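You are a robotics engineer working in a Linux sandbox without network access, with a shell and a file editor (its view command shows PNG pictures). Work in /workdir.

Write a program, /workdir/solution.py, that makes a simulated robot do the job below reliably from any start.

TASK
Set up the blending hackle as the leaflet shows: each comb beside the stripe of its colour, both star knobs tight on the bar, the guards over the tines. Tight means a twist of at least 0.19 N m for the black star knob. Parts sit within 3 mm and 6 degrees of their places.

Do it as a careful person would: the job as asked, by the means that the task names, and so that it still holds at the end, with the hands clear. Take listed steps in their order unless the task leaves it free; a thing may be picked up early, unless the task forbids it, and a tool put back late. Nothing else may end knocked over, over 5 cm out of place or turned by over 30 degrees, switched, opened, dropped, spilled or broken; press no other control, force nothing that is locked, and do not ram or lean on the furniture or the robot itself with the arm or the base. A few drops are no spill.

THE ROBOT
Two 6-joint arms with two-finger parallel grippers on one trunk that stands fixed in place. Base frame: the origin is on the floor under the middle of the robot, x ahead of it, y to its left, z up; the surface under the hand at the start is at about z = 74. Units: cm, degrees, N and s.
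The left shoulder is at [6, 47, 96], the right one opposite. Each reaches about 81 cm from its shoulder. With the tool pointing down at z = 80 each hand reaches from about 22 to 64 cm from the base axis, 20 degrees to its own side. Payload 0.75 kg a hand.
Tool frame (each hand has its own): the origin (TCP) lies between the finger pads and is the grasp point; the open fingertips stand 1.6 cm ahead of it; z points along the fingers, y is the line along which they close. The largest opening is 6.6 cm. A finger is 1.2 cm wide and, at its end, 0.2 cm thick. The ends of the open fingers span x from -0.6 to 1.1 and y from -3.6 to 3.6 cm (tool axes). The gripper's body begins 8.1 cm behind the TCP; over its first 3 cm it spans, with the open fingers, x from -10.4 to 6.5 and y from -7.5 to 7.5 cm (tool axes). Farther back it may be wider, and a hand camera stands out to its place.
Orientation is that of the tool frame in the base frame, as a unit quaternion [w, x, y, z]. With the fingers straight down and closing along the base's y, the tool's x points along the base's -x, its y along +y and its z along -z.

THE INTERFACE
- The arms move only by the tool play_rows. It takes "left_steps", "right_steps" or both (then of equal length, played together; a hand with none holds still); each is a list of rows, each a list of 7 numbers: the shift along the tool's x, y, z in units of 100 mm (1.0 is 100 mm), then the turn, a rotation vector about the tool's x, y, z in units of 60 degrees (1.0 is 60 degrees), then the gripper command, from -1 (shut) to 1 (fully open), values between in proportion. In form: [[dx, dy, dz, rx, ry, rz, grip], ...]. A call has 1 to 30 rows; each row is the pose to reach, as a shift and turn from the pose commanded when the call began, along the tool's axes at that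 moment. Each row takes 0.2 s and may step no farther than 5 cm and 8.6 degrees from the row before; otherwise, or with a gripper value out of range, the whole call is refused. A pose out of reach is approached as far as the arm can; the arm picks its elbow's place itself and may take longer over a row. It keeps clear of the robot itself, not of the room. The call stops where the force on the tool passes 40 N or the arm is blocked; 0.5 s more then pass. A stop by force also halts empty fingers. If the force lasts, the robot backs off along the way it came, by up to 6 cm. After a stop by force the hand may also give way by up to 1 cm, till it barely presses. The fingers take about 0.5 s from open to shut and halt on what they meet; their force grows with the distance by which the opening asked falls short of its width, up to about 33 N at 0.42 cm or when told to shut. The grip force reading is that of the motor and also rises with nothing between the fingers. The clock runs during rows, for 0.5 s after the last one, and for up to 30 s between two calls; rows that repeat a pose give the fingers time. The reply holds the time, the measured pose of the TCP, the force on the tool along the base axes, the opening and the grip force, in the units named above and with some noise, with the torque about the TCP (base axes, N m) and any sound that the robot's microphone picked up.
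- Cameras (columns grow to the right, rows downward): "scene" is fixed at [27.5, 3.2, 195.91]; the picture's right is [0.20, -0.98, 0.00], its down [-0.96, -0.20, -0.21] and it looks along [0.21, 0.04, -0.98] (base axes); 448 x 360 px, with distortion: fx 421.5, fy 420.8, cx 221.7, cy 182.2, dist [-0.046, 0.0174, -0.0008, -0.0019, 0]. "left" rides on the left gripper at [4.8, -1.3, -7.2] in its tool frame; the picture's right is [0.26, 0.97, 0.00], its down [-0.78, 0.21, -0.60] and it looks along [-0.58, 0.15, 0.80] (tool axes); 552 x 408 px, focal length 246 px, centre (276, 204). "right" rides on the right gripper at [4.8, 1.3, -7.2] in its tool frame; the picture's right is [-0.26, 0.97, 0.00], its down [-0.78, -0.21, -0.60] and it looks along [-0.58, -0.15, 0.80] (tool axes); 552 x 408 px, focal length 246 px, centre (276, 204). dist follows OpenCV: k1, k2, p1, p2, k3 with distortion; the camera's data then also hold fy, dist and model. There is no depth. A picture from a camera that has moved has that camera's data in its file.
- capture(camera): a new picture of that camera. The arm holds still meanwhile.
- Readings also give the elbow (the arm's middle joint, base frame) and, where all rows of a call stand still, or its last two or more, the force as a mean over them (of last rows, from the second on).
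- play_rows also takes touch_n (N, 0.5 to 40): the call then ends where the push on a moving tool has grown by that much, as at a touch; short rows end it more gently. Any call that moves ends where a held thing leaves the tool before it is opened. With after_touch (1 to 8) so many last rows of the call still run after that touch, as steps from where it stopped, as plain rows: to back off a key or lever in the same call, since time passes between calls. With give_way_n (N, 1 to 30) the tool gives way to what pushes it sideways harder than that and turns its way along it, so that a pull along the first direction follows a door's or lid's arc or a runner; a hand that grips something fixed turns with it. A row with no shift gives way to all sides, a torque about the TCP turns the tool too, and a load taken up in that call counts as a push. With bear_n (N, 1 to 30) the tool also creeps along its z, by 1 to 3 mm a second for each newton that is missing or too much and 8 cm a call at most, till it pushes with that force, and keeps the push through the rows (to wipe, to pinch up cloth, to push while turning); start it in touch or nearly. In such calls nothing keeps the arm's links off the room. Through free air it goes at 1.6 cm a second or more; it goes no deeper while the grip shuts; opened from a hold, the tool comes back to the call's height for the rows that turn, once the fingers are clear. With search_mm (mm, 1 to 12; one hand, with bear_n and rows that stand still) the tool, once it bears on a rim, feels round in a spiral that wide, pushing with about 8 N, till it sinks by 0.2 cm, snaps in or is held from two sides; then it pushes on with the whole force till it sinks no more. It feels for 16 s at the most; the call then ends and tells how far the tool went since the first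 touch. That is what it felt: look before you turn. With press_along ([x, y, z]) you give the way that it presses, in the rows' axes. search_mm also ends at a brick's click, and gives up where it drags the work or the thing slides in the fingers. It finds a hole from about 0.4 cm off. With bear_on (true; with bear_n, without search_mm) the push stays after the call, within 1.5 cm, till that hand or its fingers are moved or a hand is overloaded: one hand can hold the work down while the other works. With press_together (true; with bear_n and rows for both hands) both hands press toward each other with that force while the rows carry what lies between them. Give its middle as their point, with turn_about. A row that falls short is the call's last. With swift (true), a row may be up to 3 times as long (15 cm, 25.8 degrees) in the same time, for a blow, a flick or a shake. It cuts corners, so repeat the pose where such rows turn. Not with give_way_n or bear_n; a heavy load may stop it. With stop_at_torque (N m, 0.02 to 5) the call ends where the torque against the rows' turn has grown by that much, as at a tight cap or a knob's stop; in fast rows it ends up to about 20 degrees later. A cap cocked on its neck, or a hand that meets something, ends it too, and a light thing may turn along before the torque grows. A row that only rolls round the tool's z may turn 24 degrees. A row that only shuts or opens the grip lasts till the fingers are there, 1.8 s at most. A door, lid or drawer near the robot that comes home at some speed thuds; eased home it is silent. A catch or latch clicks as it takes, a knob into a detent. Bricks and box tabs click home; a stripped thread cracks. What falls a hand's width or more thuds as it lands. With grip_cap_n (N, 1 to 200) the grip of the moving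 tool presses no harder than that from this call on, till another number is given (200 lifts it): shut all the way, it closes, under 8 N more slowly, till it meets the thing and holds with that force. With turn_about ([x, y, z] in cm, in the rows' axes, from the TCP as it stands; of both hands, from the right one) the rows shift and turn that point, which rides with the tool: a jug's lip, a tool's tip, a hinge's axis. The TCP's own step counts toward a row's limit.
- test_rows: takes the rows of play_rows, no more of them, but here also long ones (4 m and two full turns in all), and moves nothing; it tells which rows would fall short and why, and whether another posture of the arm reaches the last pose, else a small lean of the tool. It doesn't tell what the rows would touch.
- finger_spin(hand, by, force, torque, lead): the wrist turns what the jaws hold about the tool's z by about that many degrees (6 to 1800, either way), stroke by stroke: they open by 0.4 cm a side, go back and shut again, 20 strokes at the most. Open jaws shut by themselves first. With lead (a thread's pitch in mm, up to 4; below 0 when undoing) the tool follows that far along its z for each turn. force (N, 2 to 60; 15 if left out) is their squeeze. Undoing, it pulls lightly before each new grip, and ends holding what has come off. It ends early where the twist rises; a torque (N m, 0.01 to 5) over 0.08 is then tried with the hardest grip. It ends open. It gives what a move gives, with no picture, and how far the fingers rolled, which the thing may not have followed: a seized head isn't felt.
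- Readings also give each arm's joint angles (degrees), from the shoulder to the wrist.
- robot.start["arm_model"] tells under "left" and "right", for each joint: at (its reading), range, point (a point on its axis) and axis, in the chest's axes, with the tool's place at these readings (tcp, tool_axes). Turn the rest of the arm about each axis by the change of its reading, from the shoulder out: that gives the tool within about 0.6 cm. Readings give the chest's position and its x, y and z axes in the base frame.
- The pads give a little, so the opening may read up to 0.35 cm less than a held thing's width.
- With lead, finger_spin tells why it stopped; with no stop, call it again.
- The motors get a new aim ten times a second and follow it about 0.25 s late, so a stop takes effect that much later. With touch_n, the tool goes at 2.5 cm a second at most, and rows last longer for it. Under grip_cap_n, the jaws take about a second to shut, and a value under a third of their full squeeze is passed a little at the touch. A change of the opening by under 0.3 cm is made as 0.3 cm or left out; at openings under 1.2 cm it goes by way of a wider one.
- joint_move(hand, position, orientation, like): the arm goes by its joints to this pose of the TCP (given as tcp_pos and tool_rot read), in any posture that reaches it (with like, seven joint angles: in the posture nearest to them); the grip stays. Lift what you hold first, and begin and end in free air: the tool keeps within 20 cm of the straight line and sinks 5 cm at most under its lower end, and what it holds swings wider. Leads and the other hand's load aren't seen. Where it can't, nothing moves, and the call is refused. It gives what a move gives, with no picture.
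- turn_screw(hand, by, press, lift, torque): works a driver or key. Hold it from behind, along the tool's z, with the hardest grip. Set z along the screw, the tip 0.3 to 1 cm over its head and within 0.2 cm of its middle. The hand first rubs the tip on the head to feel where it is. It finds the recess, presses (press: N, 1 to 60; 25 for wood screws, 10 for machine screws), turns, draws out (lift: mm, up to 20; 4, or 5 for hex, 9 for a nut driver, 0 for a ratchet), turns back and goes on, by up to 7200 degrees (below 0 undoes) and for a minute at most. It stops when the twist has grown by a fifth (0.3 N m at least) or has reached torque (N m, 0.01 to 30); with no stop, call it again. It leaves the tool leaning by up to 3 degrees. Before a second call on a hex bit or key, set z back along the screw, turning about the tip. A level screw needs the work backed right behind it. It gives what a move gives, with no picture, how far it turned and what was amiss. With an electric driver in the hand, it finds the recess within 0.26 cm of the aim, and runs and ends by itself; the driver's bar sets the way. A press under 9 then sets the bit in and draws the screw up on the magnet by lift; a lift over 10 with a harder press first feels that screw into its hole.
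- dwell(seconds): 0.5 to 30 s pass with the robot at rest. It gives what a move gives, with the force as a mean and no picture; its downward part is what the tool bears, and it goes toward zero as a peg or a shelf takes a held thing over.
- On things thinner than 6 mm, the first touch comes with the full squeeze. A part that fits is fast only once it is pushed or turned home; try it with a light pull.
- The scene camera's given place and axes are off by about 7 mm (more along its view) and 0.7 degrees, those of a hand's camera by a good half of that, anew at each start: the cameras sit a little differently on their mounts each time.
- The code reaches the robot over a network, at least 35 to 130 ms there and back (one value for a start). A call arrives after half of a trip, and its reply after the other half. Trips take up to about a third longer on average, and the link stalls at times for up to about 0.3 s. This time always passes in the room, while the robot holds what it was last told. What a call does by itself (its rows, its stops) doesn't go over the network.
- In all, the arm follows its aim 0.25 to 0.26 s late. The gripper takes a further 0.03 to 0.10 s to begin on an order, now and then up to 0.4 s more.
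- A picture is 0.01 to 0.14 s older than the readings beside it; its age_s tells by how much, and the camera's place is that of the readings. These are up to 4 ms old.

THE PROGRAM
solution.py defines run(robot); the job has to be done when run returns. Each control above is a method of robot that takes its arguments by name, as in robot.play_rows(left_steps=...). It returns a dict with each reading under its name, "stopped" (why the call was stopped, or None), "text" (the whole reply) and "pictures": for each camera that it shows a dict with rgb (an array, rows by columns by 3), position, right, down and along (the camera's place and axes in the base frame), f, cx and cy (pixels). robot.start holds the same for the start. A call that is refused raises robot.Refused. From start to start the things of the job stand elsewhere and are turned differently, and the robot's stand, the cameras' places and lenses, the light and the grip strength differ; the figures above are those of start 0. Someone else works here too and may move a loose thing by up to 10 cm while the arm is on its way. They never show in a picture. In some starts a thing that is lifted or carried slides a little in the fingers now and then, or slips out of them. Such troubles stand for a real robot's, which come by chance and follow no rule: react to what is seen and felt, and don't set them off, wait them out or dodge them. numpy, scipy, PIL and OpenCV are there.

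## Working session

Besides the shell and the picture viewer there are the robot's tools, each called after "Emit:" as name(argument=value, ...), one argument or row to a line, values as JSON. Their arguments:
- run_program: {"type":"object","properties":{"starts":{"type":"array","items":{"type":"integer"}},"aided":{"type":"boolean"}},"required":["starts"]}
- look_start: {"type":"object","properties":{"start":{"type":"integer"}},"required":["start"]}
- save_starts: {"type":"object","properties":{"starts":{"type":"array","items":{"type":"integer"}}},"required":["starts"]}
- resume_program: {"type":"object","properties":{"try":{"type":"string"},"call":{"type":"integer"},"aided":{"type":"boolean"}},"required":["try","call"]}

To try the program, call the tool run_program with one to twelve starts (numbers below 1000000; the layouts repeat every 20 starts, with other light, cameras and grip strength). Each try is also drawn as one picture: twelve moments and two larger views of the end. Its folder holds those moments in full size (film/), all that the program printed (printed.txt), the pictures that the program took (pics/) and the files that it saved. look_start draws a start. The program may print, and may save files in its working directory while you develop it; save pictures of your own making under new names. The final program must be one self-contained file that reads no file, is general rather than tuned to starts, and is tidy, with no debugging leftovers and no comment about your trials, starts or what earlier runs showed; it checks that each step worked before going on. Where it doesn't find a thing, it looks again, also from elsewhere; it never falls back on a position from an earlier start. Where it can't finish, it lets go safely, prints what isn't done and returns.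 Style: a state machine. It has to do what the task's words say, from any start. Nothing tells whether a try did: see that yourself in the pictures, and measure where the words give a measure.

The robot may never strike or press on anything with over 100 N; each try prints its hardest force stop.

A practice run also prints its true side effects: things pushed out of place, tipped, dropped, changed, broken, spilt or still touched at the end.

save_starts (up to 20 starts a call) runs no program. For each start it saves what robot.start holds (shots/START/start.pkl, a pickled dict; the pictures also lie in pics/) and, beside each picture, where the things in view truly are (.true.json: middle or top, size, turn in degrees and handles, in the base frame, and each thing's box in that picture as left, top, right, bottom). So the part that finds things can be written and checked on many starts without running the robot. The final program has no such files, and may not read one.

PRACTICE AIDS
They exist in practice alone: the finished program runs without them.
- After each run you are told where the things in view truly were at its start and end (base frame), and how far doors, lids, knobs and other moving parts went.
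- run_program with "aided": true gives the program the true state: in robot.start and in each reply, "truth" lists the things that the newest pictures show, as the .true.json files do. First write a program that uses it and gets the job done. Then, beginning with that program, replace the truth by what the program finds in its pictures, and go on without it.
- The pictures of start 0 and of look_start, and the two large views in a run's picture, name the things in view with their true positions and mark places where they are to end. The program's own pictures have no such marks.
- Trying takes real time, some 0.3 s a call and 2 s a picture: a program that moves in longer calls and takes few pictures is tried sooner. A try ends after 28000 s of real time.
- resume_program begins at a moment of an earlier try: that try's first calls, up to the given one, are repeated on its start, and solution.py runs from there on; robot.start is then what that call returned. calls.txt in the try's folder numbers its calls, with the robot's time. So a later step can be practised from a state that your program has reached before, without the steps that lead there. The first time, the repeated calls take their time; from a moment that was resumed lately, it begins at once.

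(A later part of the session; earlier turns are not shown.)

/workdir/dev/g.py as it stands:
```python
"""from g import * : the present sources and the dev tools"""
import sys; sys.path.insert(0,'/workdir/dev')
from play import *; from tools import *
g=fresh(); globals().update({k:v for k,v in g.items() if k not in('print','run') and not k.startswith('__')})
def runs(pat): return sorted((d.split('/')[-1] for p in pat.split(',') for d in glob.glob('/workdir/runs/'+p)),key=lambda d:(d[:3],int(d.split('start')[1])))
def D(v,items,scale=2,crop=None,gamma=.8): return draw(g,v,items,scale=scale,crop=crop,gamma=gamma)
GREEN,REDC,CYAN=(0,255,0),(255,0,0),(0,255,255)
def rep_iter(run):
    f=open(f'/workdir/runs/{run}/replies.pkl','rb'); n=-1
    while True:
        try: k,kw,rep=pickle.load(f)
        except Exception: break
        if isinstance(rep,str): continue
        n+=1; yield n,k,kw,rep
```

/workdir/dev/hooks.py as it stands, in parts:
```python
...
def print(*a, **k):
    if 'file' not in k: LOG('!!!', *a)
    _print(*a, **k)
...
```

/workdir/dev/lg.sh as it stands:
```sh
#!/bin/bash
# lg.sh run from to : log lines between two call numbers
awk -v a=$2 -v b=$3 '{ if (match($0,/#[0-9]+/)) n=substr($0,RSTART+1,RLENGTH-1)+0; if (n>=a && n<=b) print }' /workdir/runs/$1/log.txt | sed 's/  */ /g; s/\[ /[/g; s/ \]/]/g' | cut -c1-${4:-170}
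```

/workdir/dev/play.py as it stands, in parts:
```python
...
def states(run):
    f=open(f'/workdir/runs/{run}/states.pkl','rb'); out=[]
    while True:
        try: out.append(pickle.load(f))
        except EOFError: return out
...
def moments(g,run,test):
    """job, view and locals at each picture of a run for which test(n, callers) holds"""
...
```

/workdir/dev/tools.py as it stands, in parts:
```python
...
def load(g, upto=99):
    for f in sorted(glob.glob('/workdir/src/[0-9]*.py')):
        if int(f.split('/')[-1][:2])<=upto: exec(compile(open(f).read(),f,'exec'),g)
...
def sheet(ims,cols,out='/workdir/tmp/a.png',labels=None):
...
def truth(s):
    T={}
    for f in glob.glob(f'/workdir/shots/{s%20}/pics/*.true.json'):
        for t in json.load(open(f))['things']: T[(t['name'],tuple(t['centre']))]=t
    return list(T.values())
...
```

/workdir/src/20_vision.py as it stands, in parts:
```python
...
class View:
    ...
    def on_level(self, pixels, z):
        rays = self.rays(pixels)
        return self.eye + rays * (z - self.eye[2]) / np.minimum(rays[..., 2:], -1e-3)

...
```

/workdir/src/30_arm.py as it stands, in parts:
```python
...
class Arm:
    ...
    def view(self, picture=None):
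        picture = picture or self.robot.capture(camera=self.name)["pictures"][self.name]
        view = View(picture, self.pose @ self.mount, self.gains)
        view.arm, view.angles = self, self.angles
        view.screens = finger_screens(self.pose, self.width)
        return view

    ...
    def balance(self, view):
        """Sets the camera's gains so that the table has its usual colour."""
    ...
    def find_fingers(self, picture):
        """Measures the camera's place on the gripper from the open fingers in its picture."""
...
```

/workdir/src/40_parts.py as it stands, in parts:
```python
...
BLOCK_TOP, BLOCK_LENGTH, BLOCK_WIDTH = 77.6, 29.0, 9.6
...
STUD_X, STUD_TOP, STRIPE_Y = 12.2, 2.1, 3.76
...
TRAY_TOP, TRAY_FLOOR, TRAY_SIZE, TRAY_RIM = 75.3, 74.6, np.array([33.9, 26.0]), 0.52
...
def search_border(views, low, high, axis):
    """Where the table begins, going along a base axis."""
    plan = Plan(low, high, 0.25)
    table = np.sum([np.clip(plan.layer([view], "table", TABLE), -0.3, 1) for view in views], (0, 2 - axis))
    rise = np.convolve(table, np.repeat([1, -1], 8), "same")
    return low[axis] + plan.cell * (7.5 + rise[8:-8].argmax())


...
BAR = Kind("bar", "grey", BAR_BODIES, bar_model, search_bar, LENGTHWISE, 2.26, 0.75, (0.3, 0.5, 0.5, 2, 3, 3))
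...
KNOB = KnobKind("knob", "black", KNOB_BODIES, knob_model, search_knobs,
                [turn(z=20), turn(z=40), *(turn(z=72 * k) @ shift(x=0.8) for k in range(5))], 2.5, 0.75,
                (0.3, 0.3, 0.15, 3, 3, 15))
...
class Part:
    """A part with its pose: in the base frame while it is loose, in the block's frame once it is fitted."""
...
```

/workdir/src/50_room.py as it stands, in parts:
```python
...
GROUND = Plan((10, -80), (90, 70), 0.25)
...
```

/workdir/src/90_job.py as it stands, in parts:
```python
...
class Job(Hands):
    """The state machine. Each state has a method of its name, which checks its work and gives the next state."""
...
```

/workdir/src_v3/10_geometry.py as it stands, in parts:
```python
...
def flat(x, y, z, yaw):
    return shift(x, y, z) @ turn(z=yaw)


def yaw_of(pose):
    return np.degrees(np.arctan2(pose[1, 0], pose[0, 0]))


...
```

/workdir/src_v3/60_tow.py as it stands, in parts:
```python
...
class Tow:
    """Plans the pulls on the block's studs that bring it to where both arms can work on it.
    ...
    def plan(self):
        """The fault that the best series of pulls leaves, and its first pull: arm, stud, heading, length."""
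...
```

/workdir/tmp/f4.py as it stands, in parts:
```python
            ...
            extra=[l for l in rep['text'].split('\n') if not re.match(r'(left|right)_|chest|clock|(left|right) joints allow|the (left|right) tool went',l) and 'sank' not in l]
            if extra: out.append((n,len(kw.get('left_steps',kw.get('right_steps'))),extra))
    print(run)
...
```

```bash
cd /workdir && ./dev/lg.sh 024_start13 16 135 | grep -v "see_block\|grip" | cut -c1-170 | head -120
```

```text
 #16 t22 r rows 9 tip [42.07 -34.79 104.05] miss [0.07 0.21 0.05] lean 1 w 6.6 F [10.5, 3.7, 3.2] 
 spot share 0.00 n 0 blue comb edge 26.9 
 [46.87 31.11 80.92] yaw 32 tilt 0 0.93 26
 [63.91 24.54 81.15] yaw 74 tilt 0 0.91 21
 [43.49 21.2 81.3] yaw 161 tilt 1 0.92 23
 [62.57 37.8 81.19] yaw 7 tilt 1 0.90 27
 [27.38 -66. 81.3] yaw 130 tilt 0 0.00 0
 [27.38 57.8 81.3] yaw 40 tilt 0 0.00 0
 -> 4
 spot share 0.00 n 7 red comb edge 26.9 
 [51.13 36.95 81.32] yaw 101 tilt 0 1.00 25
 [39.98 29.78 81.12] yaw 16 tilt 1 1.00 27
 [54.05 18.92 81.21] yaw 73 tilt 1 1.00 23
 [55.93 25.85 81.09] yaw 158 tilt 2 0.93 26
 [27.38 -66. 81.3] yaw 130 tilt 0 0.00 0
 [27.51 57.64 81.27] yaw 2 tilt 0 0.00 7
 -> 4
 spot share 0.84 n 113 bar edge 26.9 
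 [44.68 -23.78 76.49] yaw 2 tilt 3 0.99 134
 [44.8 -23.56 75.94] yaw 2 tilt 8 0.90 126
 [44.76 -23.58 76.01] yaw 2 tilt 8 0.91 128
 [47.75 -23.88 76.69] yaw 1 tilt 3 0.89 117
 [41.02 -23.92 76.54] yaw 1 tilt 3 0.84 113
 -> 1
 spot share 0.70 n 45 guard edge 26.9 
 [48.23 -37.98 77.74] yaw 5 tilt 1 0.99 103
 [47.8 -32.61 77.86] yaw 5 tilt 0 0.98 118
 [54.26 -37.55 77.61] yaw 5 tilt 1 0.75 59
 [41.37 -38.66 77.94] yaw 5 tilt 1 0.66 75
 [53.61 -32.03 77.51] yaw 5 tilt 10 0.78 59
 [39.16 -31.93 78.17] yaw 95 tilt 6 0.70 45
 -> 2
 spot share 0.65 n 17 knob edge 26.9 
 [57.03 -41.43 76.63] yaw 23 tilt 0 1.00 31
 [43.02 -49.76 76.23] yaw 0 tilt 0 0.65 17
 -> 2
=== CHOOSE #16 t22 real 44
=== STAGE #16 t22 real 44
 #17 t40 l rows 15 tip [29.06 35.02 106.1] miss [0.06 0.02 0.1] lean 10 w 6.6 F [6.0, -2.9, 3.5] 
 #18 t43 r rows 12 tip [56.64 -42.18 80.25] miss [0.18 -0. -0.03] lean 12 w 3.99 F [2.6, 1.8, 2.8] 
 sight #19r share 0.74 n 53 knob [57.18 -41.19 76.63] yaw 24 tilt 0 off [0.24 0.16 -0. 0.11 -0.31 1.16]
 #21 t48 r rows 6 tip [56.89 -41.12 75.76] miss [-0.3 0.07 -0.12] lean 12 w 3.99 F [-5.3, -1.2, 4.0] 
 #23 t51 r rows 5 tip [56.83 -40.99 78.51] miss [-0.06 0.11 -0.24] lean 12 w 2.51 F [0.1, 0.4, -7.0] 
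 see_held #24r share 0.89 n 72 knob moved [0.03 0.04 -0.01 -1.11 -0.55 -0.94]
 #26 t59 r rows 33 tip [32.14 2.06 76.57] miss [0.33 0.18 0.14] lean 12 w 2.51 F [1.9, 3.3, 3.3] 
 see_held #27r share 0.88 n 74 knob moved [0.02 0.02 -0. -0.38 -0.35 -0.48]
 #28 t61 r rows 5 tip [32.18 1.96 75.3] miss [0.37 0.07 0.53] lean 12 w 2.51 F [-1.9, -5.1, 10.8] push [1.32 3.73 -6.94] twist 0.07
 #30 t64 r rows 5 tip [32.11 1.64 77.88] miss [0.05 -0.05 -0.22] lean 11 w 3.93 F [1.5, 2.2, -6.1] 
=== CHOOSE #30 t64 real 107
=== STAGE #30 t64 real 107
 #31 t68 r rows 19 tip [29.15 -34.83 106.1] miss [0.15 0.17 0.1] lean 10 w 3.93 F [6.4, 4.3, 3.3] 
 #32 t72 l rows 17 tip [31.71 2.83 79.84] miss [-0.03 -0.04 0.01] lean 12 w 3.99 F [1.9, -2.9, 3.2] 
 sight #33l share 0.97 n 75 knob [32.38 1.81 75.99] yaw 29 tilt 1 off [-0. -0.3 -0.2 -1.13 -0.11 -0.48]
 #35 t76 l rows 7 tip [32.27 2.11 74.93] miss [-0.13 0.31 -0.31] lean 13 w 3.99 F [-1.5, 4.0, 3.6] 
 #37 t78 l rows 5 tip [32.38 2.09 77.76] miss [0.08 -0.07 -0.16] lean 13 w 2.51 F [0.8, -1.3, -6.1] 
 see_held #38l share 0.98 n 92 knob moved [0. 0.01 -0.05 0. 0.88 0.42]
 #40 t86 l rows 35 tip [34.78 51.61 76.43] miss [0.1 -0.09 0.13] lean 12 w 2.51 F [1.2, -0.6, 3.9] 
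 see_held #41l share 0.92 n 84 knob moved [-0.01 0.01 -0.05 0.48 0.28 0.66]
 #42 t88 l rows 5 tip [34.78 51.8 74.74] miss [0.1 0.09 0.1] lean 12 w 2.51 F [2.5, -0.4, 4.8] push [2.71 0.19 -5.27] twist 0.07
 #44 t91 l rows 5 tip [34.71 51.74 78.11] miss [-0.06 -0.03 -0.12] lean 12 w 3.93 F [-1.2, 0.6, -6.2] 
=== CHOOSE #44 t91 real 128
=== TOW #44 t91 real 129
 plan fault 0.0 [-1. 1. 150. 12.]
 plan fault 0.0 [-1. 1. 150. 12.]
 #45 t97 l rows 14 tip [28.94 35.02 105.81] miss [-0.06 0.02 -0.19] lean 10 w 3.93 F [-0.1, 0.9, -5.1] 
 #46 t100 r rows 14 tip [35.89 -13.89 84.06] miss [0.11 0. 0.06] lean 0 w 3.93 F [1.2, 1.3, 3.3] 
 #49 t104 r rows 8 tip [35.93 -13.84 78.11] miss [0.11 -0.01 0.08] lean 0 w 2.21 F [1.9, 2.4, 4.1] 
 #51 t106 r rows 3 tip [35.83 -13.8 78.06] miss [0.62 -0.32 0.03] lean 0 w 0.53 F [8.1, 7.2, -13.2] push [-1.94 0.45 7.63] twist 0.06
 #52 t107 r rows 4 tip [35.83 -13.8 78.07] miss [1.06 -0.57 0.04] lean 1 w 0.53 F [14.8, 9.0, -12.4] push [-7.92 -1.44 12.82] twist 0.02
 #53 t109 r rows 4 tip [34.61 -13.31 78.08] miss [0.26 -0.33 0.05] lean 0 w 0.53 F [13.1, 6.2, -9.2] push [-8.37 -0.36 9.19] twist 0.07
 #54 t110 r rows 5 tip [32.85 -12.16 78.12] miss [-0.1 0.01 0.09] lean 0 w 0.53 F [9.9, 5.0, -10.3] push [-7.05 0.75 6.03] twist 0.07
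 #55 t112 r rows 5 tip [31.38 -11.26 78.16] miss [0.24 -0.13 0.13] lean 0 w 0.53 F [12.1, 7.3, -12.9] push [-5.98 3.3 4.23] twist 0.03
 #56 t113 r rows 5 tip [29.6 -9.95 78.24] miss [-0.04 0.32 0.21] lean 1 w 0.53 F [11.7, 6.7, -13.3] push [-6.08 1.76 6.37] twist 0.12
 #57 t115 r rows 5 tip [29.06 -9.59 78.27] miss [1.32 -0.42 0.24] lean 1 w 0.53 F [11.1, -3.6, -0.9] push [-10.15 1.98 8.57] twist 0.00
 #58 t117 r rows 5 tip [27.43 -8.96 78.19] miss [0.25 -0.11 0.16] lean 0 w 0.53 F [11.9, 0.6, -0.4] push [-10.15 3.07 7.34] twist 0.09
 #59 t118 r rows 5 tip [24.92 -7.78 78.02] miss [-0.76 0.2 -0.] lean 1 w 0.53 F [6.8, -7.9, -6.9] push [-7.41 3.45 7.11] twist 0.10
 #60 t119 r rows 1 tip [24.32 -7.56 78.] miss [-0.61 0.22 -0.03] lean 1 w 0.53 F [-3.8, -4.2, 0.4] push [1.74 -0.57 -0.07] twist 0.04
 #62 t122 r rows 5 tip [24.84 -8.04 80.81] miss [-0.12 -0.13 -0.11] lean 1 w 4.03 F [0.2, 1.1, -4.9] 
 #63 t125 r rows 12 tip [37.95 -17.23 103.79] miss [-0.05 -0.23 -0.21] lean 5 w 4.03 F [0.1, 0.7, -4.8] 
 pull PULL [-1. 1. 150. 12.] lean 0 gone 12.5
=== TOW #64 t125 real 157
 plan fault 0.0 [1. 1. 60. 12.]
 plan fault 0.0 [1. 1. 60. 12.]
 #65 t131 r rows 15 tip [29.1 -34.92 106.11] miss [0.1 0.08 0.11] lean 10 w 4.03 F [5.8, 4.4, 3.3] 
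 #66 t135 l rows 19 tip [24.13 -6.76 84.26] miss [-0.18 -0.04 0.24] lean 6 w 3.93 F [0.6, -3.2, 4.1] 
 #69 t139 l rows 9 tip [24.52 -7.21 77.83] miss [-0.03 0.14 0.] lean 5 w 2.21 F [-2.3, 7.2, 2.4] 
 #71 t141 l rows 3 tip [24.53 -7.1 77.85] miss [-0.37 -0.36 0.02] lean 6 w 0.59 F [6.9, -23.0, -11.0] push [0.59 0.73 4.62] twist 0.01
 #72 t143 l rows 4 tip [24.56 -6.54 77.85] miss [-0.68 -0.38 0.03] lean 6 w 0.59 F [5.2, -21.7, -10.6] push [-0.14 6.66 11.92] twist 0.00
 #73 t144 l rows 4 tip [24.67 -5.58 77.86] miss [-1.07 -0.29 0.03] lean 6 w 0.59 F [1.0, -16.0, -6.1] push [2.54 5.25 6.41] twist 0.04
 #74 t146 l rows 5 tip [24.92 -4.74 77.85] miss [-1.41 -0.47 0.03] lean 6 w 0.56 F [-0.1, -16.7, -5.3] push [6.27 2.91 5.01] twist 0.02
 #75 t147 l rows 5 tip [25.54 -4.22 77.89] miss [-1.22 -0.69 0.06] lean 6 w 0.56 F [-2.9, -20.7, -9.7] push [8.17 4.68 6.7] twist 0.03
 #76 t149 l rows 5 tip [25.62 -3.88 78.17] miss [-1.52 -1.02 0.35] lean 7 w 0.53 F [-5.4, -21.4, -7.8] push [9.2 10.63 9.41] twist 0.03
#77 STOP play_rows {} clock: 150.3
 #77 t150 l rows 5 tip [25.58 -3.78 78.17] miss [-1.72 -1.19 0.35] lean 7 w 0.53 F [1.4, -4.0, -5.1] push [0. -0. -0.] twist 0.06
 #78 t152 l rows 5 tip [25.55 -3.64 78.14] miss [-1.8 -1.12 0.32] lean 7 w 0.56 F [-2.4, -5.8, -2.2] push [2.99 3.34 5.46] twist 0.14
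 #79 t153 l rows 5 tip [25.54 -3.5 78.14] miss [-1.86 -1.07 0.32] lean 6 w 0.56 F [-1.7, -18.7, -8.8] push [7.37 3.42 2.78] twist 0.05
 #80 t155 l rows 5 tip [25.57 -3.46 78.18] miss [-1.88 -1.13 0.36] lean 6 w 0.53 F [-7.2, -18.6, -6.8] push [11.85 3.17 2.17] twist 0.07
#81 STOP play_rows {} clock: 156.6
 #81 t157 l rows 5 tip [25.54 -3.47 78.19] miss [-1.94 -1.18 0.37] lean 7 w 0.53 F [2.5, -7.0, -4.1] push [0. -0. -0.] twist 0.06
 #82 t158 l rows 5 tip [25.45 -3.45 78.07] miss [-2.01 -1.14 0.25] lean 7 w 0.59 F [-0.6, -9.7, -1.5] push [3.24 3.91 6.81] twist 0.00
 #83 t159 l rows 1 tip [25.4 -3.43 77.94] miss [-0.05 0.01 -0.13] lean 6 w 0.59 F [-3.8, 8.0, 2.8] push [0.29 -0.45 -0.22] twist 0.04
 #85 t162 l rows 5 tip [25.39 -2.78 80.32] miss [-0.13 0.17 -0.44] lean 5 w 3.99 F [1.4, -6.9, -4.4] 
 #86 t165 l rows 14 tip [38.07 16.98 104.07] miss [0.07 -0.02 0.07] lean 5 w 3.99 F [9.5, -9.3, 2.2] 
 pull PULL [1. 1. 60. 12.] lean 6 gone 3.8
=== TOW #87 t165 real 189
 plan fault 0.0 [1. 1. 30. 16.]
 plan fault 0.0 [1. 1. 30. 16.]
 #88 t171 l rows 13 tip [25.09 -3.19 84.05] miss [-0.21 0.03 0.05] lean 0 w 3.99 F [1.2, -2.1, 4.6] 
 #91 t174 l rows 8 tip [25.27 -3.14 77.8] miss [0.01 0.16 -0.02] lean 1 w 2.18 F [-0.3, 0.1, 2.7] 
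 #93 t176 l rows 3 tip [25.21 -3.23 77.77] miss [-0.66 -0.29 -0.05] lean 0 w 0.53 F [2.7, -14.0, -13.3] push [1.43 -0.12 5.83] twist 0.09
 #94 t178 l rows 4 tip [25.21 -3.22 77.77] miss [-1.11 -0.54 -0.05] lean 0 w 0.53 F [4.0, -20.6, -11.2] push [3.53 0.6 5.61] twist 0.02
 #95 t179 l rows 4 tip [25.24 -3.2 77.75] miss [-1.53 -0.77 -0.07] lean 0 w 0.53 F [1.7, -24.0, -13.4] push [5.38 4.26 8.48] twist 0.06
 #96 t181 l rows 5 tip [25.25 -3.15 77.79] miss [-1.81 -0.89 -0.03] lean 0 w 0.53 F [-5.6, -15.0, -13.7] push [7.79 8.24 8.87] twist 0.02
 #97 t182 l rows 5 tip [25.26 -3.12 77.83] miss [-1.83 -0.88 0.01] lean 0 w 0.53 F [-8.5, -23.1, -12.6] push [9.9 13.2 10.54] twist 0.09
#98 STOP play_rows {} clock: 183.8
 #98 t184 l rows 5 tip [25.22 -3.07 77.78] miss [-1.88 -0.85 -0.04] lean 0 w 0.53 F [2.7, -3.9, -2.4] push [-0. 0. 0.] twist 0.04
 #99 t185 l rows 5 tip [25.21 -2.99 77.86] miss [-1.88 -0.76 0.04] lean 0 w 0.53 F [-10.8, 14.3, -4.6] push [3.36 1.78 8.05] twist 0.05
 #100 t187 l rows 5 tip [25.22 -2.98 77.86] miss [-1.9 -0.76 0.04] lean 0 w 0.53 F [-9.3, -1.1, -3.6] push [7.04 2.83 7.28] twist 0.01
 #101 t188 l rows 5 tip [25.23 -2.98 77.86] miss [-1.9 -0.77 0.04] lean 0 w 0.53 F [-17.5, 8.2, -5.5] push [10.95 3.23 6.54] twist 0.04
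 #102 t190 l rows 5 tip [25.25 -2.98 77.86] miss [-1.9 -0.77 0.04] lean 0 w 0.53 F [-19.2, 2.1, -3.0] push [14.63 3.99 7.12] twist 0.08
```

```bash
cd /workdir && cat > tmp/c.py <<'E'
import sys; sys.path.insert(0,'dev')
from g import *
ims=[];L=[]
for j,v,loc in moments(g,'024_start13',lambda n,c:n in(47,64,67,87,89,111)):
    ims.append(D(v,[(j.block,block_model,CYAN)],scale=1.2));L.append(v.n)
sheet(ims,3,labels=L)
E
python tmp/c.py; grep see_block runs/024_start13/log.txt | sed -n '1,24p' | cut -c1-160; ls runs/024_start13/film
```

```text
  see_block #6l share 0.42 n 109 NONE
  see_block #7r share 0.98 n 329 [ 47.18 -12.44  77.6 ] yaw -177 tilt 0 surprise 2 resid [-0.02 -0.13 -0.18 -0.25 -0.26 -0.02]
  see_block #9l share 0.98 n 296 [ 47.94 -13.34  77.6 ] yaw -178 tilt 0 surprise 3 resid [-0.03  0.24 -0.22  0.16 -0.35 -0.15]
  see_block #10r share 0.98 n 402 [ 47.97 -13.32  77.6 ] yaw -178 tilt 0 surprise 0 resid [-0.01 -0.04 -0.09 -0.13 -0.08 -0.01]
  see_block #12l share 0.99 n 372 [ 48.05 -13.42  77.6 ] yaw -178 tilt 0 surprise 1 resid [-0.04  0.1  -0.12  0.3  -0.05  0.11]
  see_block #15r share 0.93 n 462 [ 47.97 -13.53  77.6 ] yaw -178 tilt 0 surprise 2 resid [ 0.   -0.   -0.07 -1.33  0.15  0.01]
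  see_block #47r share 0.99 n 358 [ 48.01 -13.47  77.6 ] yaw -178 tilt 0 surprise 0 resid [-0.   -0.01  0.02 -0.24 -0.04  0.05]
  see_block #64r share 1.00 n 513 [36.49 -9.41 77.6 ] yaw 170 tilt 0 surprise 2 resid [ 0.01 -0.   -0.09 -0.32  0.65 -0.04]
  see_block #67l share 0.99 n 518 [36.53 -9.45 77.6 ] yaw 170 tilt 0 surprise 3 resid [-0.02  0.01 -0.03  0.41  1.12 -0.04]
  see_block #87l share 1.00 n 314 [36.78 -7.35 77.6 ] yaw 160 tilt 0 surprise 3 resid [-0.04  0.2  -0.37  0.33  1.28  0.63]
  see_block #89l share 0.99 n 397 [36.76 -7.36 77.6 ] yaw 160 tilt 0 surprise 2 resid [-0.02  0.01 -0.05  0.48  0.77  0.03]
  see_block #111l share 1.00 n 318 [36.67 -7.18 77.6 ] yaw 160 tilt 0 surprise 1 resid [-0.03  0.14 -0.26  0.25  1.05  0.48]
  see_block #113l share 0.99 n 404 [36.65 -7.21 77.6 ] yaw 160 tilt 0 surprise 1 resid [-0.02  0.02 -0.02  0.47  0.76  0.02]
  see_block #135l share 1.00 n 321 [36.65 -6.97 77.6 ] yaw 160 tilt 0 surprise 1 resid [-0.02  0.11 -0.21  0.19  0.86  0.38]
  see_block #137l share 0.99 n 405 [36.64 -6.99 77.6 ] yaw 160 tilt 0 surprise 1 resid [-0.01  0.01 -0.04  0.43  0.55 -0.01]
  see_block #159l share 1.00 n 320 [36.55 -6.77 77.6 ] yaw 159 tilt 0 surprise 1 resid [-0.03  0.11 -0.2   0.25  0.79  0.35]
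  see_block #161l share 0.99 n 405 [36.55 -6.78 77.6 ] yaw 160 tilt 0 surprise 1 resid [-0.02  0.   -0.01  0.33  0.59  0.03]
  see_block #186l share 0.99 n 215 [36.63 -6.83 77.6 ] yaw 159 tilt 0 surprise 1 resid [-0.05  0.23 -0.17  0.11  0.61 -0.01]
  see_block #187r share 0.99 n 190 [36.61 -6.79 77.6 ] yaw 159 tilt 0 surprise 1 resid [ 0.09 -0.18 -0.16 -0.24  0.43 -0.04]
  see_block #189l share 0.98 n 214 [36.61 -6.78 77.6 ] yaw 159 tilt 0 surprise 1 resid [-0.05  0.16 -0.18  0.14  0.65 -0.07]
  see_block #190r share 1.00 n 209 [36.6  -6.74 77.6 ] yaw 159 tilt 0 surprise 1 resid [ 0.09 -0.18 -0.18 -0.6   0.18 -0.01]
  see_block #192l share 1.00 n 322 [36.59 -6.77 77.6 ] yaw 159 tilt 0 surprise 1 resid [ 0.04  0.05 -0.09  0.34  0.71  0.01]
  see_block #195r share 0.99 n 507 [36.56 -6.75 77.6 ] yaw 159 tilt 0 surprise 1 resid [ 0.02 -0.05  0.   -0.5   0.43 -0.02]
  see_block #199r share 1.00 n 364 [36.58 -6.74 77.6 ] yaw 159 tilt 0 surprise 0 resid [-0.01 -0.    0.    0.13  0.4   0.02]
00_0s.png
01_58s.png
02_85s.png
03_125s.png
04_158s.png
05_226s.png
06_284s.png
07_404s.png
08_501s.png
09_685s.png
10_808s.png
11_908s.png
```

View /workdir/tmp/a.png

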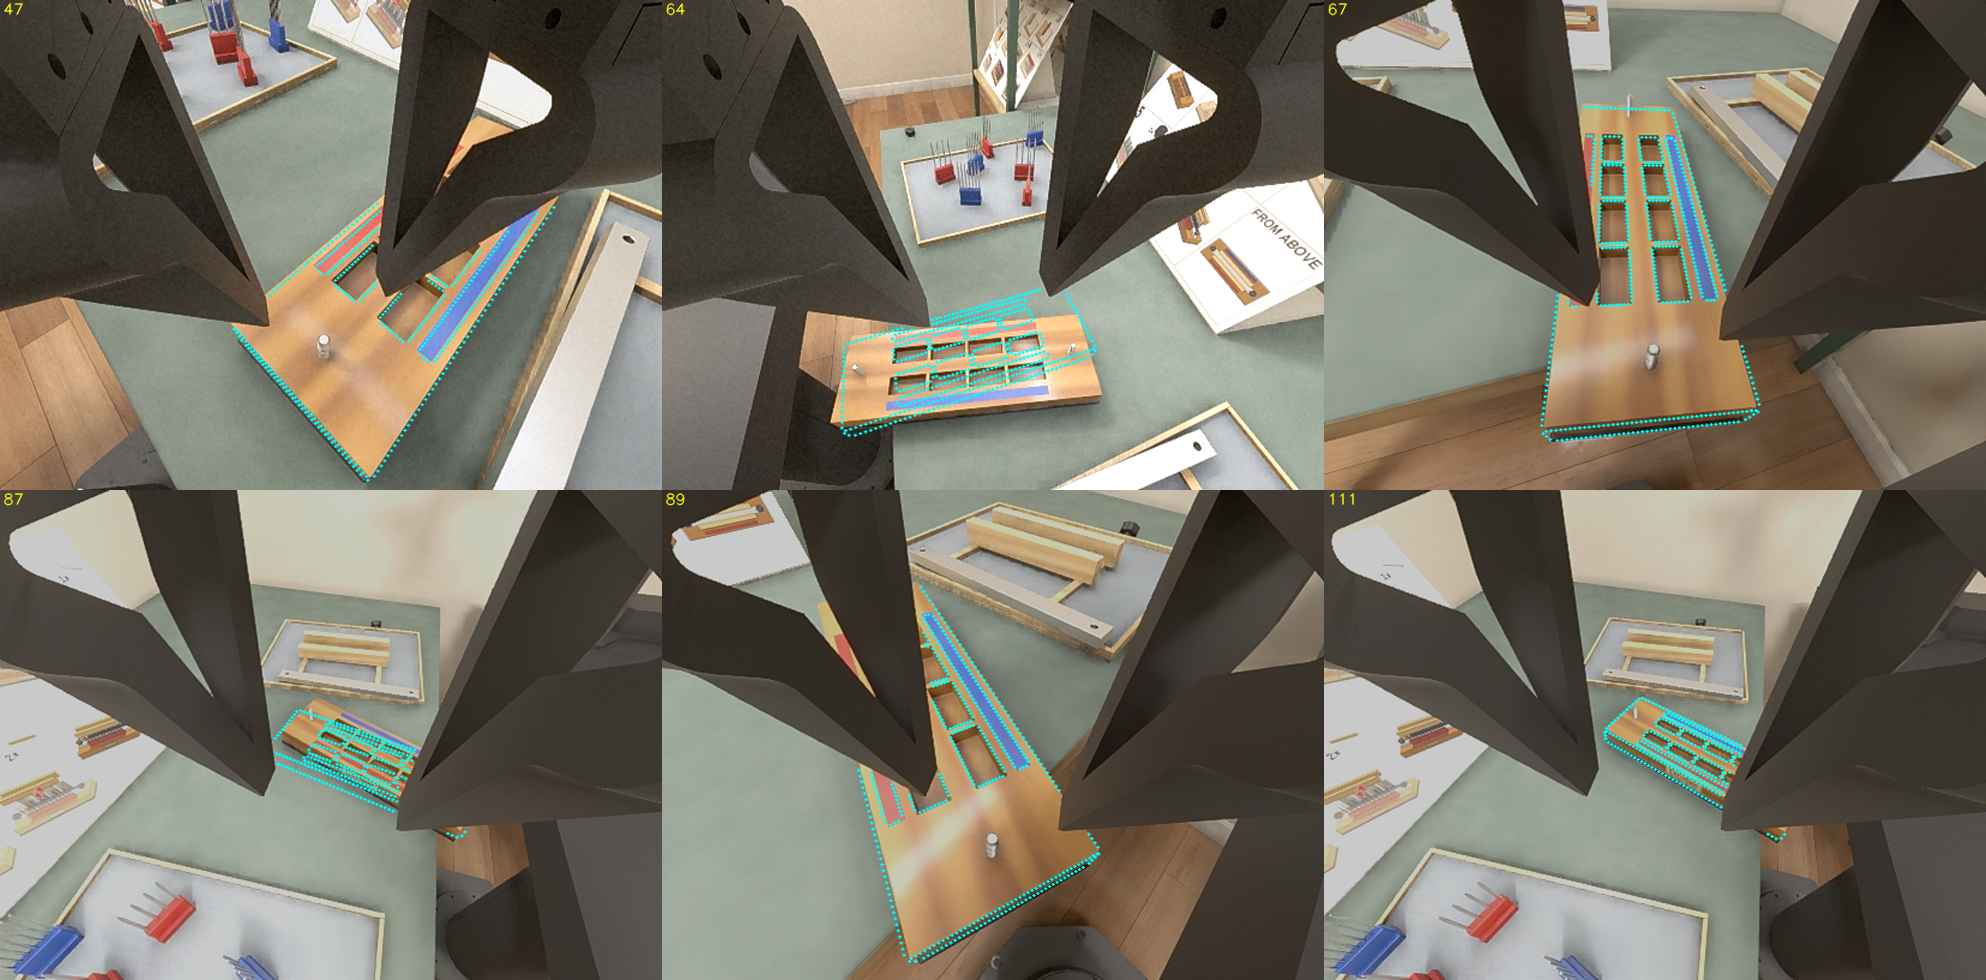

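View /workdir/runs/024_start13/film.png

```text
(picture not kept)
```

```bash
cd /workdir && cat > tmp/c.py <<'E'
import sys; sys.path.insert(0,'dev')
from g import *
for run in runs('021_*,022_*,023_*,024_*'):
    try: S=states(run)
    except Exception: continue
    o=[]
    for n,name,st in S:
        J=st['job']
        if name=='TOW' and J['block'] is not None:
            b=J['block']; out=(complex(*b[:2,3])+complex(*b[:2,0])*Tow.OUTLINE).real.min()-J['edge']; o.append('%.1f'%out)
    print(run,' '.join(o))
E
python tmp/c.py; ./dev/lg.sh 024_start3 44 95 | grep -v "see_block\|grip" | cut -c1-150 | grep "plan\|PULL\|===\|!!!\|sight\|STOP"; ./dev/lg.sh 024_start3 92 94 | head -20
```

```text
021_start0 8.0 2.0 0.2 -0.3 2.7 1.9
021_start1 8.6 5.3
021_start5 11.4 7.1 5.6 6.8
021_start9 4.8 4.1 0.5 3.2
022_start0 8.0 2.1 0.3 -0.1 2.5 1.0
022_start1 8.6 5.1
022_start5 11.3 7.2 5.9 6.4
022_start9 4.9 4.1 0.9 3.6
023_start0 8.0 2.0 0.4 -0.5 5.9 2.1
023_start2 6.5 -2.2 -2.9 -3.0 -1.6 2.4
023_start3 18.6 12.0 11.8 6.5
023_start4 9.1 6.9 3.6 3.6
023_start6 9.2 5.9 4.1
023_start7 8.7 8.7 6.8 4.4 4.3
023_start8 6.4 2.1 -3.7 -5.7 -2.4 1.9
023_start10 9.1 -0.6 -4.7 -2.6 2.5
023_start11 9.1 5.0 3.8
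023_start13 6.1 -4.2 -1.5 -2.9 2.8
024_start0 7.9 1.8 1.4 0.8 0.7
024_start2 6.6 -1.2 -4.9 -3.8 -2.5 -2.3 -2.2 -1.9 -0.2 0.6
024_start3 18.6 12.2 12.0 8.7
024_start4 9.0 6.8 3.3 2.5
024_start6 9.2 5.6 3.6
024_start7 8.8 8.8 6.8 4.5 4.6
024_start10 8.9 -0.4 -4.7 -2.8 1.5
024_start11 8.8 9.8 6.5
024_start13 6.3 -5.7 -5.6 -5.7 -5.8 -5.8 -5.8 -5.8 -5.9 -5.9 -5.9 -5.9 -6.9 -7.0 -6.9
=== CHOOSE #44 t96 real 120
=== TOW #44 t96 real 121
 plan fault 0.0 [1. -1. 195. 6.]
 plan fault 0.0 [1. -1. 195. 6.]
 pull PULL [1. -1. 195. 6.] lean 4 gone 6.3
=== TOW #60 t125 real 145
 plan fault 0.0 [-1. 1. 180. 12.]
 plan fault 0.0 [-1. 1. 180. 12.]
#73 STOP play_rows {} clock: 152.4
 pull PULL [-1. 1. 180. 12.] lean 8 gone 10.6
=== TOW #78 t159 real 174
 plan fault 0.0 [-1. 1. 180. 4.]
 plan fault 0.0 [-1. 1. 180. 4.]
 pull PULL [-1. 1. 180. 4.] lean 0 gone 3.8
=== TOW #92 t184 real 195
 plan fault 0.6 None
 plan fault 0.6 None
=== CHOOSE #92 t184 real 195
=== COMB #92 t184 real 195
!!! comb: the fingers can't get at the blue comb
=== RECOVER #93 t188 real 197
=== SURVEY #93 t188 real 197
 see_block #92r share 0.99 n 398 [42.57 -0.25 77.6] yaw -97 tilt 0 surprise 0 resid [-0.01 0. -0.06 0.28 0.17 -0.]
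 pull PULL [-1. 1. 180. 4.] lean 0 gone 3.8
=== TOW #92 t184 real 195
 plan fault 0.6 None
 plan fault 0.6 None
=== CHOOSE #92 t184 real 195
=== COMB #92 t184 real 195
 #93 t188 r rows 15 tip [29.04 -34.82 106.12] miss [0.04 0.18 0.12] lean 10 w 4.04 F [5.2, 3.3, 3.0] 
!!! comb: the fingers can't get at the blue comb
=== RECOVER #93 t188 real 197
=== SURVEY #93 t188 real 197
 #94 t189 l rows 5 tip [32.48 33.51 103.14] miss [-0.16 0.1 -0.13] lean 10 w 6.55 F [-5.1, 2.9, -2.8] 
 #94 t189 r rows 5 tip [32.32 -33.75 103.14] miss [-0.31 -0.34 -0.14] lean 10 w 6.6 F [-5.1, -3.0, -2.4] 
```

```bash
cd /workdir && ./dev/lg.sh 024_start11 17 34 | cut -c1-170; ./dev/lg.sh 024_start11 59 62 | grep -v "^ \[\|spot\|->" | cut -c1-170;  ./dev/lg.sh 024_start11 363 367 | cut -c1-170 | head -20
```

```text
 #17 t39 l rows 15 tip [28.94 35.16 106.12] miss [-0.06 0.16 0.12] lean 10 w 6.6 F [5.4, -2.2, 3.3] 
 #18 t42 r rows 12 tip [33.41 -47.19 80.11] miss [0.2 0.1 0.01] lean 12 w 4.0 F [0.6, 0.2, 3.9] 
 sight #19r share 0.80 n 56 knob [33.43 -46.13 76.31] yaw -3 tilt 1 off [-0.04 0.26 -0.14 -1.13 -0.23 -2.67]
 #20 grip r 3.9 -> 4.0 0.1
 #21 t48 r rows 7 tip [33.55 -46.23 75.63] miss [0.12 -0.08 0.07] lean 11 w 4.0 F [2.4, -1.4, 4.3] 
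 #22 grip r 0.0 -> 2.46 32.8
 #23 t51 r rows 5 tip [33.41 -46.18 78.48] miss [-0.13 0.05 -0.13] lean 11 w 2.46 F [0.0, 0.6, -7.0] 
 see_held #24r share 0.91 n 79 knob moved [0.02 0.02 -0.04 0.55 0.63 1.62]
 #26 t60 r rows 35 tip [22.49 1.97 76.59] miss [0.14 0.04 -0.04] lean 12 w 2.46 F [1.1, 2.0, 3.6] 
 see_held #27r share 0.91 n 79 knob moved [0.02 0.02 -0.04 0.63 0.61 1.55]
 #28 t62 r rows 4 tip [22.39 1.85 75.09] miss [0.03 -0.08 0.11] lean 12 w 2.46 F [-1.3, -3.0, 7.8] push [0.76 2.33 -2.69] twist 0.08
 #29 grip r 3.9 -> 3.85 0.0
 #30 t64 r rows 5 tip [22.68 1.49 78.22] miss [-0.07 -0.16 -0.18] lean 11 w 3.87 F [0.3, 0.1, -5.4] 
=== CHOOSE #30 t64 real 111
=== STAGE #30 t64 real 111
 #31 t69 r rows 19 tip [29.02 -34.95 106.19] miss [0.02 0.05 0.19] lean 10 w 3.87 F [4.9, 2.6, 3.2] 
!!! stage: something is in the left hand's way
=== RECOVER #32 t73 real 116
=== SURVEY #32 t73 real 116
 #33 t77 l rows 17 tip [28.97 34.9 105.66] miss [-0.03 -0.1 -0.34] lean 10 w 4.0 F [5.7, -3.4, 3.6] 
 #34 t78 l rows 5 tip [32.46 33.67 102.93] miss [-0.18 0.26 -0.34] lean 10 w 6.6 F [-5.8, 2.6, -3.0] 
 #34 t78 r rows 5 tip [32.25 -33.84 103.01] miss [-0.39 -0.43 -0.26] lean 10 w 6.58 F [-3.9, -2.0, -2.6] 
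 see_block #59r share 0.98 n 419 [41.43 -5.52 77.6] yaw -29 tilt 0 surprise 1 resid [-0.04 0.01 -0.01 0.54 -0.15 -0.1]
 seated #59r share 0.00 n 1 CONFIRM blue comb False denials 2 views 5 [-0. 0.01 0. 0.02 0. -0.01]
=== CHOOSE #59 t114 real 160
=== STAGE #59 t114 real 160
 #60 t128 r rows 21 tip [28.95 -35.07 106.08] miss [-0.05 -0.07 0.08] lean 10 w 6.58 F [5.4, 3.7, 3.7] 
!!! stage: something is in the left hand's way
=== RECOVER #61 t131 real 168
=== SURVEY #61 t131 real 168
 #62 t135 l rows 17 tip [29.14 34.92 105.47] miss [0.14 -0.08 -0.53] lean 10 w 4.0 F [5.3, -4.0, 3.1] 
 see_block #363r share 0.97 n 309 [34.13 -2.11 77.6] yaw -67 tilt 0 surprise 1 resid [0. -0.01 -0.02 1.18 0.11 -0.]
 seated #363r share 0.98 n 161 CONFIRM bar True denials 0 views 1 [-0.09 -0.1 -0.01 -0.08 -0.11 0.03]
=== CHOOSE #363 t577 real 597
=== STAGE #363 t577 real 597
 #364 t582 r rows 18 tip [29.02 -34.83 106.07] miss [0.02 0.17 0.07] lean 10 w 6.6 F [4.7, 3.6, 2.1] 
 #365 t586 l rows 18 tip [21.45 2.07 79.6] miss [0.12 -0.07 0.2] lean 12 w 4.05 F [-0.3, -1.4, 4.0] 
 sight #366l share 0.51 n 36 knob [22.1 2.12 76.02] yaw 1 tilt 1 off [-0.17 -0.03 0.27 0.2 1.32 0.39]
!!! stage: the knob is not where it was
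=== RECOVER #366 t586 real 606
=== SURVEY #366 t586 real 606
 #367 t593 l rows 18 tip [28.71 34.81 105.73] miss [-0.29 -0.19 -0.27] lean 10 w 4.05 F [4.8, -4.1, 1.8] 
```

```bash
cd /workdir && grep -m3 "edge" runs/024_start11/log.txt; cat > tmp/c.py <<'E'
import sys; sys.path.insert(0,'dev')
from g import *
for n,k,kw,rep in rep_iter('024_start11'):
    if n in(32,61,365):
        print(n,len(kw['left_steps']),rep['text'][:900]); print()
ims=[];L=[]
for j,v,loc in moments(g,'024_start11',lambda n,c:n in(27,366,394)):
    p=loc['part']; it=[(p.pose,KNOB.model,GREEN)] if p and not v.arm.part else []
    ims.append(D(v,it,scale=1.2));L.append(v.n)
sheet(ims,3,labels=L)
E
python tmp/c.py
```

```text
  spot  share 0.00 n 0 blue comb edge 17.4 
  spot  share 0.00 n 3 red comb edge 17.4 
  spot  share 0.74 n 119 bar edge 17.4 
32 17 clock: 72.6
left_tcp_pos: [22.22, 2.69, 82.99]
left_tool_rot: [0.086, 0.504, 0.858, -0.054]
left_contact_force: [0.4, -1.2, 3.1]
left_torque: [0.16, 0.16, 0.05]
left_grip_width: 4.0
left_grip_force: 0.1
left_joint angles: [70.6, 26.8, 0.0, 99.0, -2.4, 42.7, 11.3]
left_elbow: [12.29, 29.21, 120.1]
left hand out of reach, approached as far as the arm can: row 14 (row 14: the arm would meet the robot's body; short by 0.7 cm and 0.0 degrees)
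right_tcp_pos: [28.88, -34.19, 108.02]
right_tool_rot: [0.08, -0.01, 0.996, 0.031]
right_contact_force: [3.2, 2.3, 1.2]
right_torque: [0.2, -0.16, 0.03]
right_grip_width: 3.87
right_grip_force: 0.1
right_joint angles: [30.4, -24.6, 0.0, 110.9, -1.5, 84.1, 29.2]
right_elbow: [-0.12, -50.59, 125.81]
left joints allow a turn about the tool's z of: [180.0, -160.0]
chest position: [-0.01, 0.0, 95.99]
chest axes: [[1.0, 0.0, 0.0], [0.0, 1.0, 0.0], [0.0, 0.0, 1

61 17 clock: 131.1
left_tcp_pos: [22.44, 3.08, 82.99]
left_tool_rot: [0.081, 0.601, 0.793, -0.063]
left_contact_force: [0.2, -2.8, 3.0]
left_torque: [0.22, 0.05, -0.08]
left_grip_width: 4.0
left_grip_force: 0.0
left_joint angles: [68.9, 26.3, 0.0, 99.9, 2.0, 42.2, -6.8]
left_elbow: [12.69, 29.6, 120.3]
left hand out of reach, approached as far as the arm can: row 14 (row 14: the arm would meet the robot's body; short by 0.7 cm and 0.0 degrees)
right_tcp_pos: [28.81, -34.3, 107.91]
right_tool_rot: [0.079, -0.012, 0.996, 0.033]
right_contact_force: [4.5, 3.1, 3.5]
right_torque: [0.07, 0.08, 0.0]
right_grip_width: 6.58
right_grip_force: 0.1
right_joint angles: [29.9, -24.9, 0.0, 111.3, -1.1, 83.9, 28.5]
right_elbow: [-0.3, -50.6, 125.71]
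left joints allow a turn about the tool's z of: [160.0, -180.0]
chest position: [-0.01, 0.0, 95.99]
chest axes: [[1.0, 0.0, 0.0], [0.0, 1.0, 0.0], [0.0, 0.0, 1.0

365 18 clock: 586.1
left_tcp_pos: [21.78, 2.31, 81.2]
left_tool_rot: [0.101, 0.003, 0.995, -0.001]
left_contact_force: [-0.3, -1.4, 4.0]
left_torque: [0.22, 0.1, 0.15]
left_grip_width: 4.05
left_grip_force: 0.0
left_joint angles: [75.2, 33.3, 0.0, 91.3, -13.9, 53.1, 82.9]
left_elbow: [11.5, 26.3, 117.82]
right_tcp_pos: [28.86, -34.07, 107.86]
right_tool_rot: [0.079, -0.013, 0.996, 0.03]
right_contact_force: [3.9, 2.4, 2.2]
right_torque: [0.04, -0.24, 0.04]
right_grip_width: 6.6
right_grip_force: 0.0
right_joint angles: [30.6, -24.5, 0.0, 111.1, -1.5, 83.8, 29.1]
right_elbow: [0.0, -50.62, 125.79]
left joints allow a turn about the tool's z of: [20.0, -30.0]
chest position: [-0.01, 0.0, 95.99]
chest axes: [[1.0, 0.0, 0.0], [0.0, 1.0, 0.0], [0.0, 0.0, 1.0]]
```

View /workdir/tmp/a.png

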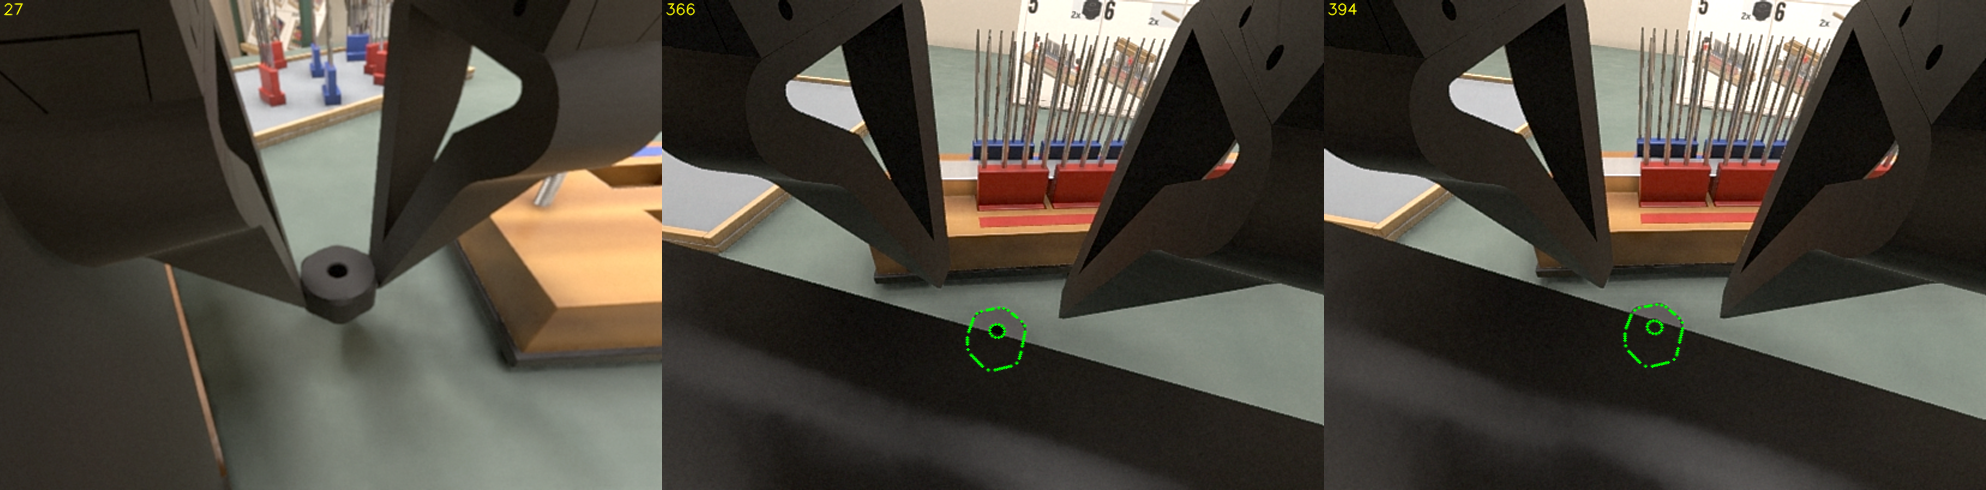

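```bash
cd /workdir && cat > tmp/c.py <<'E'
import sys; sys.path.insert(0,'dev')
from g import *
V=[v for j,v,loc in moments(g,'024_start11',lambda n,c:n in(27,366))]
def un(p): return np.array([552,408])-1-np.array(p)/1.2
for v,P in zip(V,([(165,265),(222,480)],[(2,239),(660,424)])):
    for z in (80,82,83.3,85): print(v.eye,z,v.on_level(np.array([un(p) for p in P]),z)[:,:2].ravel())
E
python tmp/c.py; ls dev; python - <<'E'
import json,glob
f=sorted(glob.glob('/workdir/shots/11/pics/*.true.json'))[0]; d=json.load(open(f)); print(d.keys(), [t['name'] for t in d['things']])
E
for d in runs/02[0-4]_* runs/019*; do echo $(basename $d) $(grep -m1 -o "edge [0-9.]*" $d/log.txt); done | awk '{split($1,a,"start"); e[a[2]]=$3} END {for (k in e) printf "%s:%s ", k, e[k]}'
```

```text
[19.01 -3.71 84.4 ] 80 [18.17  2.   18.15 -2.3 ]
[19.01 -3.71 84.4 ] 82 [18.55 -0.6  18.54 -2.94]
[19.01 -3.71 84.4 ] 83.3 [18.8  -2.28 18.79 -3.36]
[19.01 -3.71 84.4 ] 85 [19.12 -4.49 19.12 -3.91]
[15.01  1.1  87.52] 80 [19.63 13.95 19.51 -6.37]
[15.01  1.1  87.52] 82 [18.4  10.53 18.31 -4.39]
[15.01  1.1  87.52] 83.3 [17.6   8.31 17.54 -3.1 ]
[15.01  1.1  87.52] 85 [16.56  5.4  16.52 -1.41]
base0.py
blockfit.py
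common.py
data.py
ed.py
errfit.py
ex1.py
ex10.py
ex11.py
ex12.py
ex2.py
ex3.py
ex4.py
ex5.py
ex6.py
ex7.py
ex8.py
ex9.py
fingerfit.py
fits.py
g.py
hooks.py
joints.py
kin0.py
lg.sh
mont.py
play.py
rel.py
show.py
spots.py
sum.sh
tools.py
dict_keys(['time_s', 'things']) ['hackle block', 'fine blue comb', 'fine blue comb', 'fine blue comb', 'fine blue comb', 'coarse red comb', 'coarse red comb', 'coarse red comb', 'coarse red comb', 'clamp bar', 'tine guard', 'tine guard', 'black star knob', 'black star knob', 'hackle comb tray', 'hackle bar tray']
0:32.1 1:22.4 2:31.6 3:27.1 4:26.9 5:27.4 6:21.6 7:26.9 8:31.9 9:22.4 10:32.6 11:17.4 13:26.9 
```

```bash
cd /workdir && cat > dev/towsim.py <<'E'
import sys; sys.path.insert(0,'/workdir/dev')
from g import *
import time
EDGE={0:32.1,1:22.4,2:31.6,3:27.1,4:26.9,5:27.4,6:21.6,7:26.9,8:31.9,9:22.4,10:32.6,11:17.4,13:26.9}
def room(s):
    class Rb: start=pickle.load(open(f'/workdir/shots/{s}/start.pkl','rb')); Refused=Exception
    j=Job(Rb); T=truth(s)
    for t in T:
        x,y,z=t['centre']; yaw=t.get('turn',t.get('yaw',0))
        if 'block' in t['name']: j.block=flat(x,y,BLOCK_TOP,yaw)
        elif 'tray' in t['name']: j.trays[1 if y>0 else -1]=flat(x,y,TRAY_TOP,yaw+90)
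        elif 'clamp' in t['name']: j.loose.append(Part(BAR,flat(x,y,z+.6,yaw)))
    if s in EDGE: j.edge=EDGE[s]
    else:
        V=[]
        for a in j.arms:
            a.find_fingers(Rb.start['pictures'][a.name]); v=a.view(Rb.start['pictures'][a.name]); a.balance(v); V.append(v)
        j.edge=search_border(V[1:],(12,-30),(48,10),0)
    j.wall=-65; j.bare=np.ones(GROUND.grid.shape[:2],np.uint8); return j
if __name__=='__main__':
  for s in map(int,sys.argv[1:] or range(20)):
    j=room(s); o=[]; t0=time.time(); b=j.block; s0='%d edge %.1f block %.0f %.0f %.0f:'%(s,j.edge,b[0,3],b[1,3],yaw_of(b))
    for k in range(9):
        fault,pull=Tow(j).plan()
        if pull is None: break
        side,end,heading,length=pull; c,ax=complex(*j.block[:2,3]),complex(*j.block[:2,0]); way=np.exp(1j*np.radians(heading))
        for _ in range(int(length/2)):
            stud=c+end*STUD_X*ax; ax=ax*np.exp(1j*end*2*(way/ax).imag/29); c=stud+2*way-end*STUD_X*ax
        j.block=flat(c.real,c.imag,BLOCK_TOP,np.angle(ax,deg=True)); o.append('%s%d/%d(%.1f)'%('l' if side>0 else 'r',heading,length,(c+ax*Tow.OUTLINE).real.min()-j.edge))
    b=j.block; print(s0,' '.join(o),'-> fault %.1f at %.0f %.0f %.0f'%(fault,b[0,3],b[1,3],yaw_of(b)),'%.0fs'%(time.time()-t0),flush=True)
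E
python - <<'E'
import json,glob
f=sorted(glob.glob('/workdir/shots/11/pics/*.true.json'))[0]; d=json.load(open(f)); print(d['things'][0])
E
```

```text
{'name': 'hackle block', 'centre': [41.7, -5.2, 76.8], 'size': [29.4, 10.0, 5.7], 'yaw': -29.0, 'tilt': 0, 'foot_top_z': [74.0, 79.7], 'box': [55, 0, 251, 146]}
```

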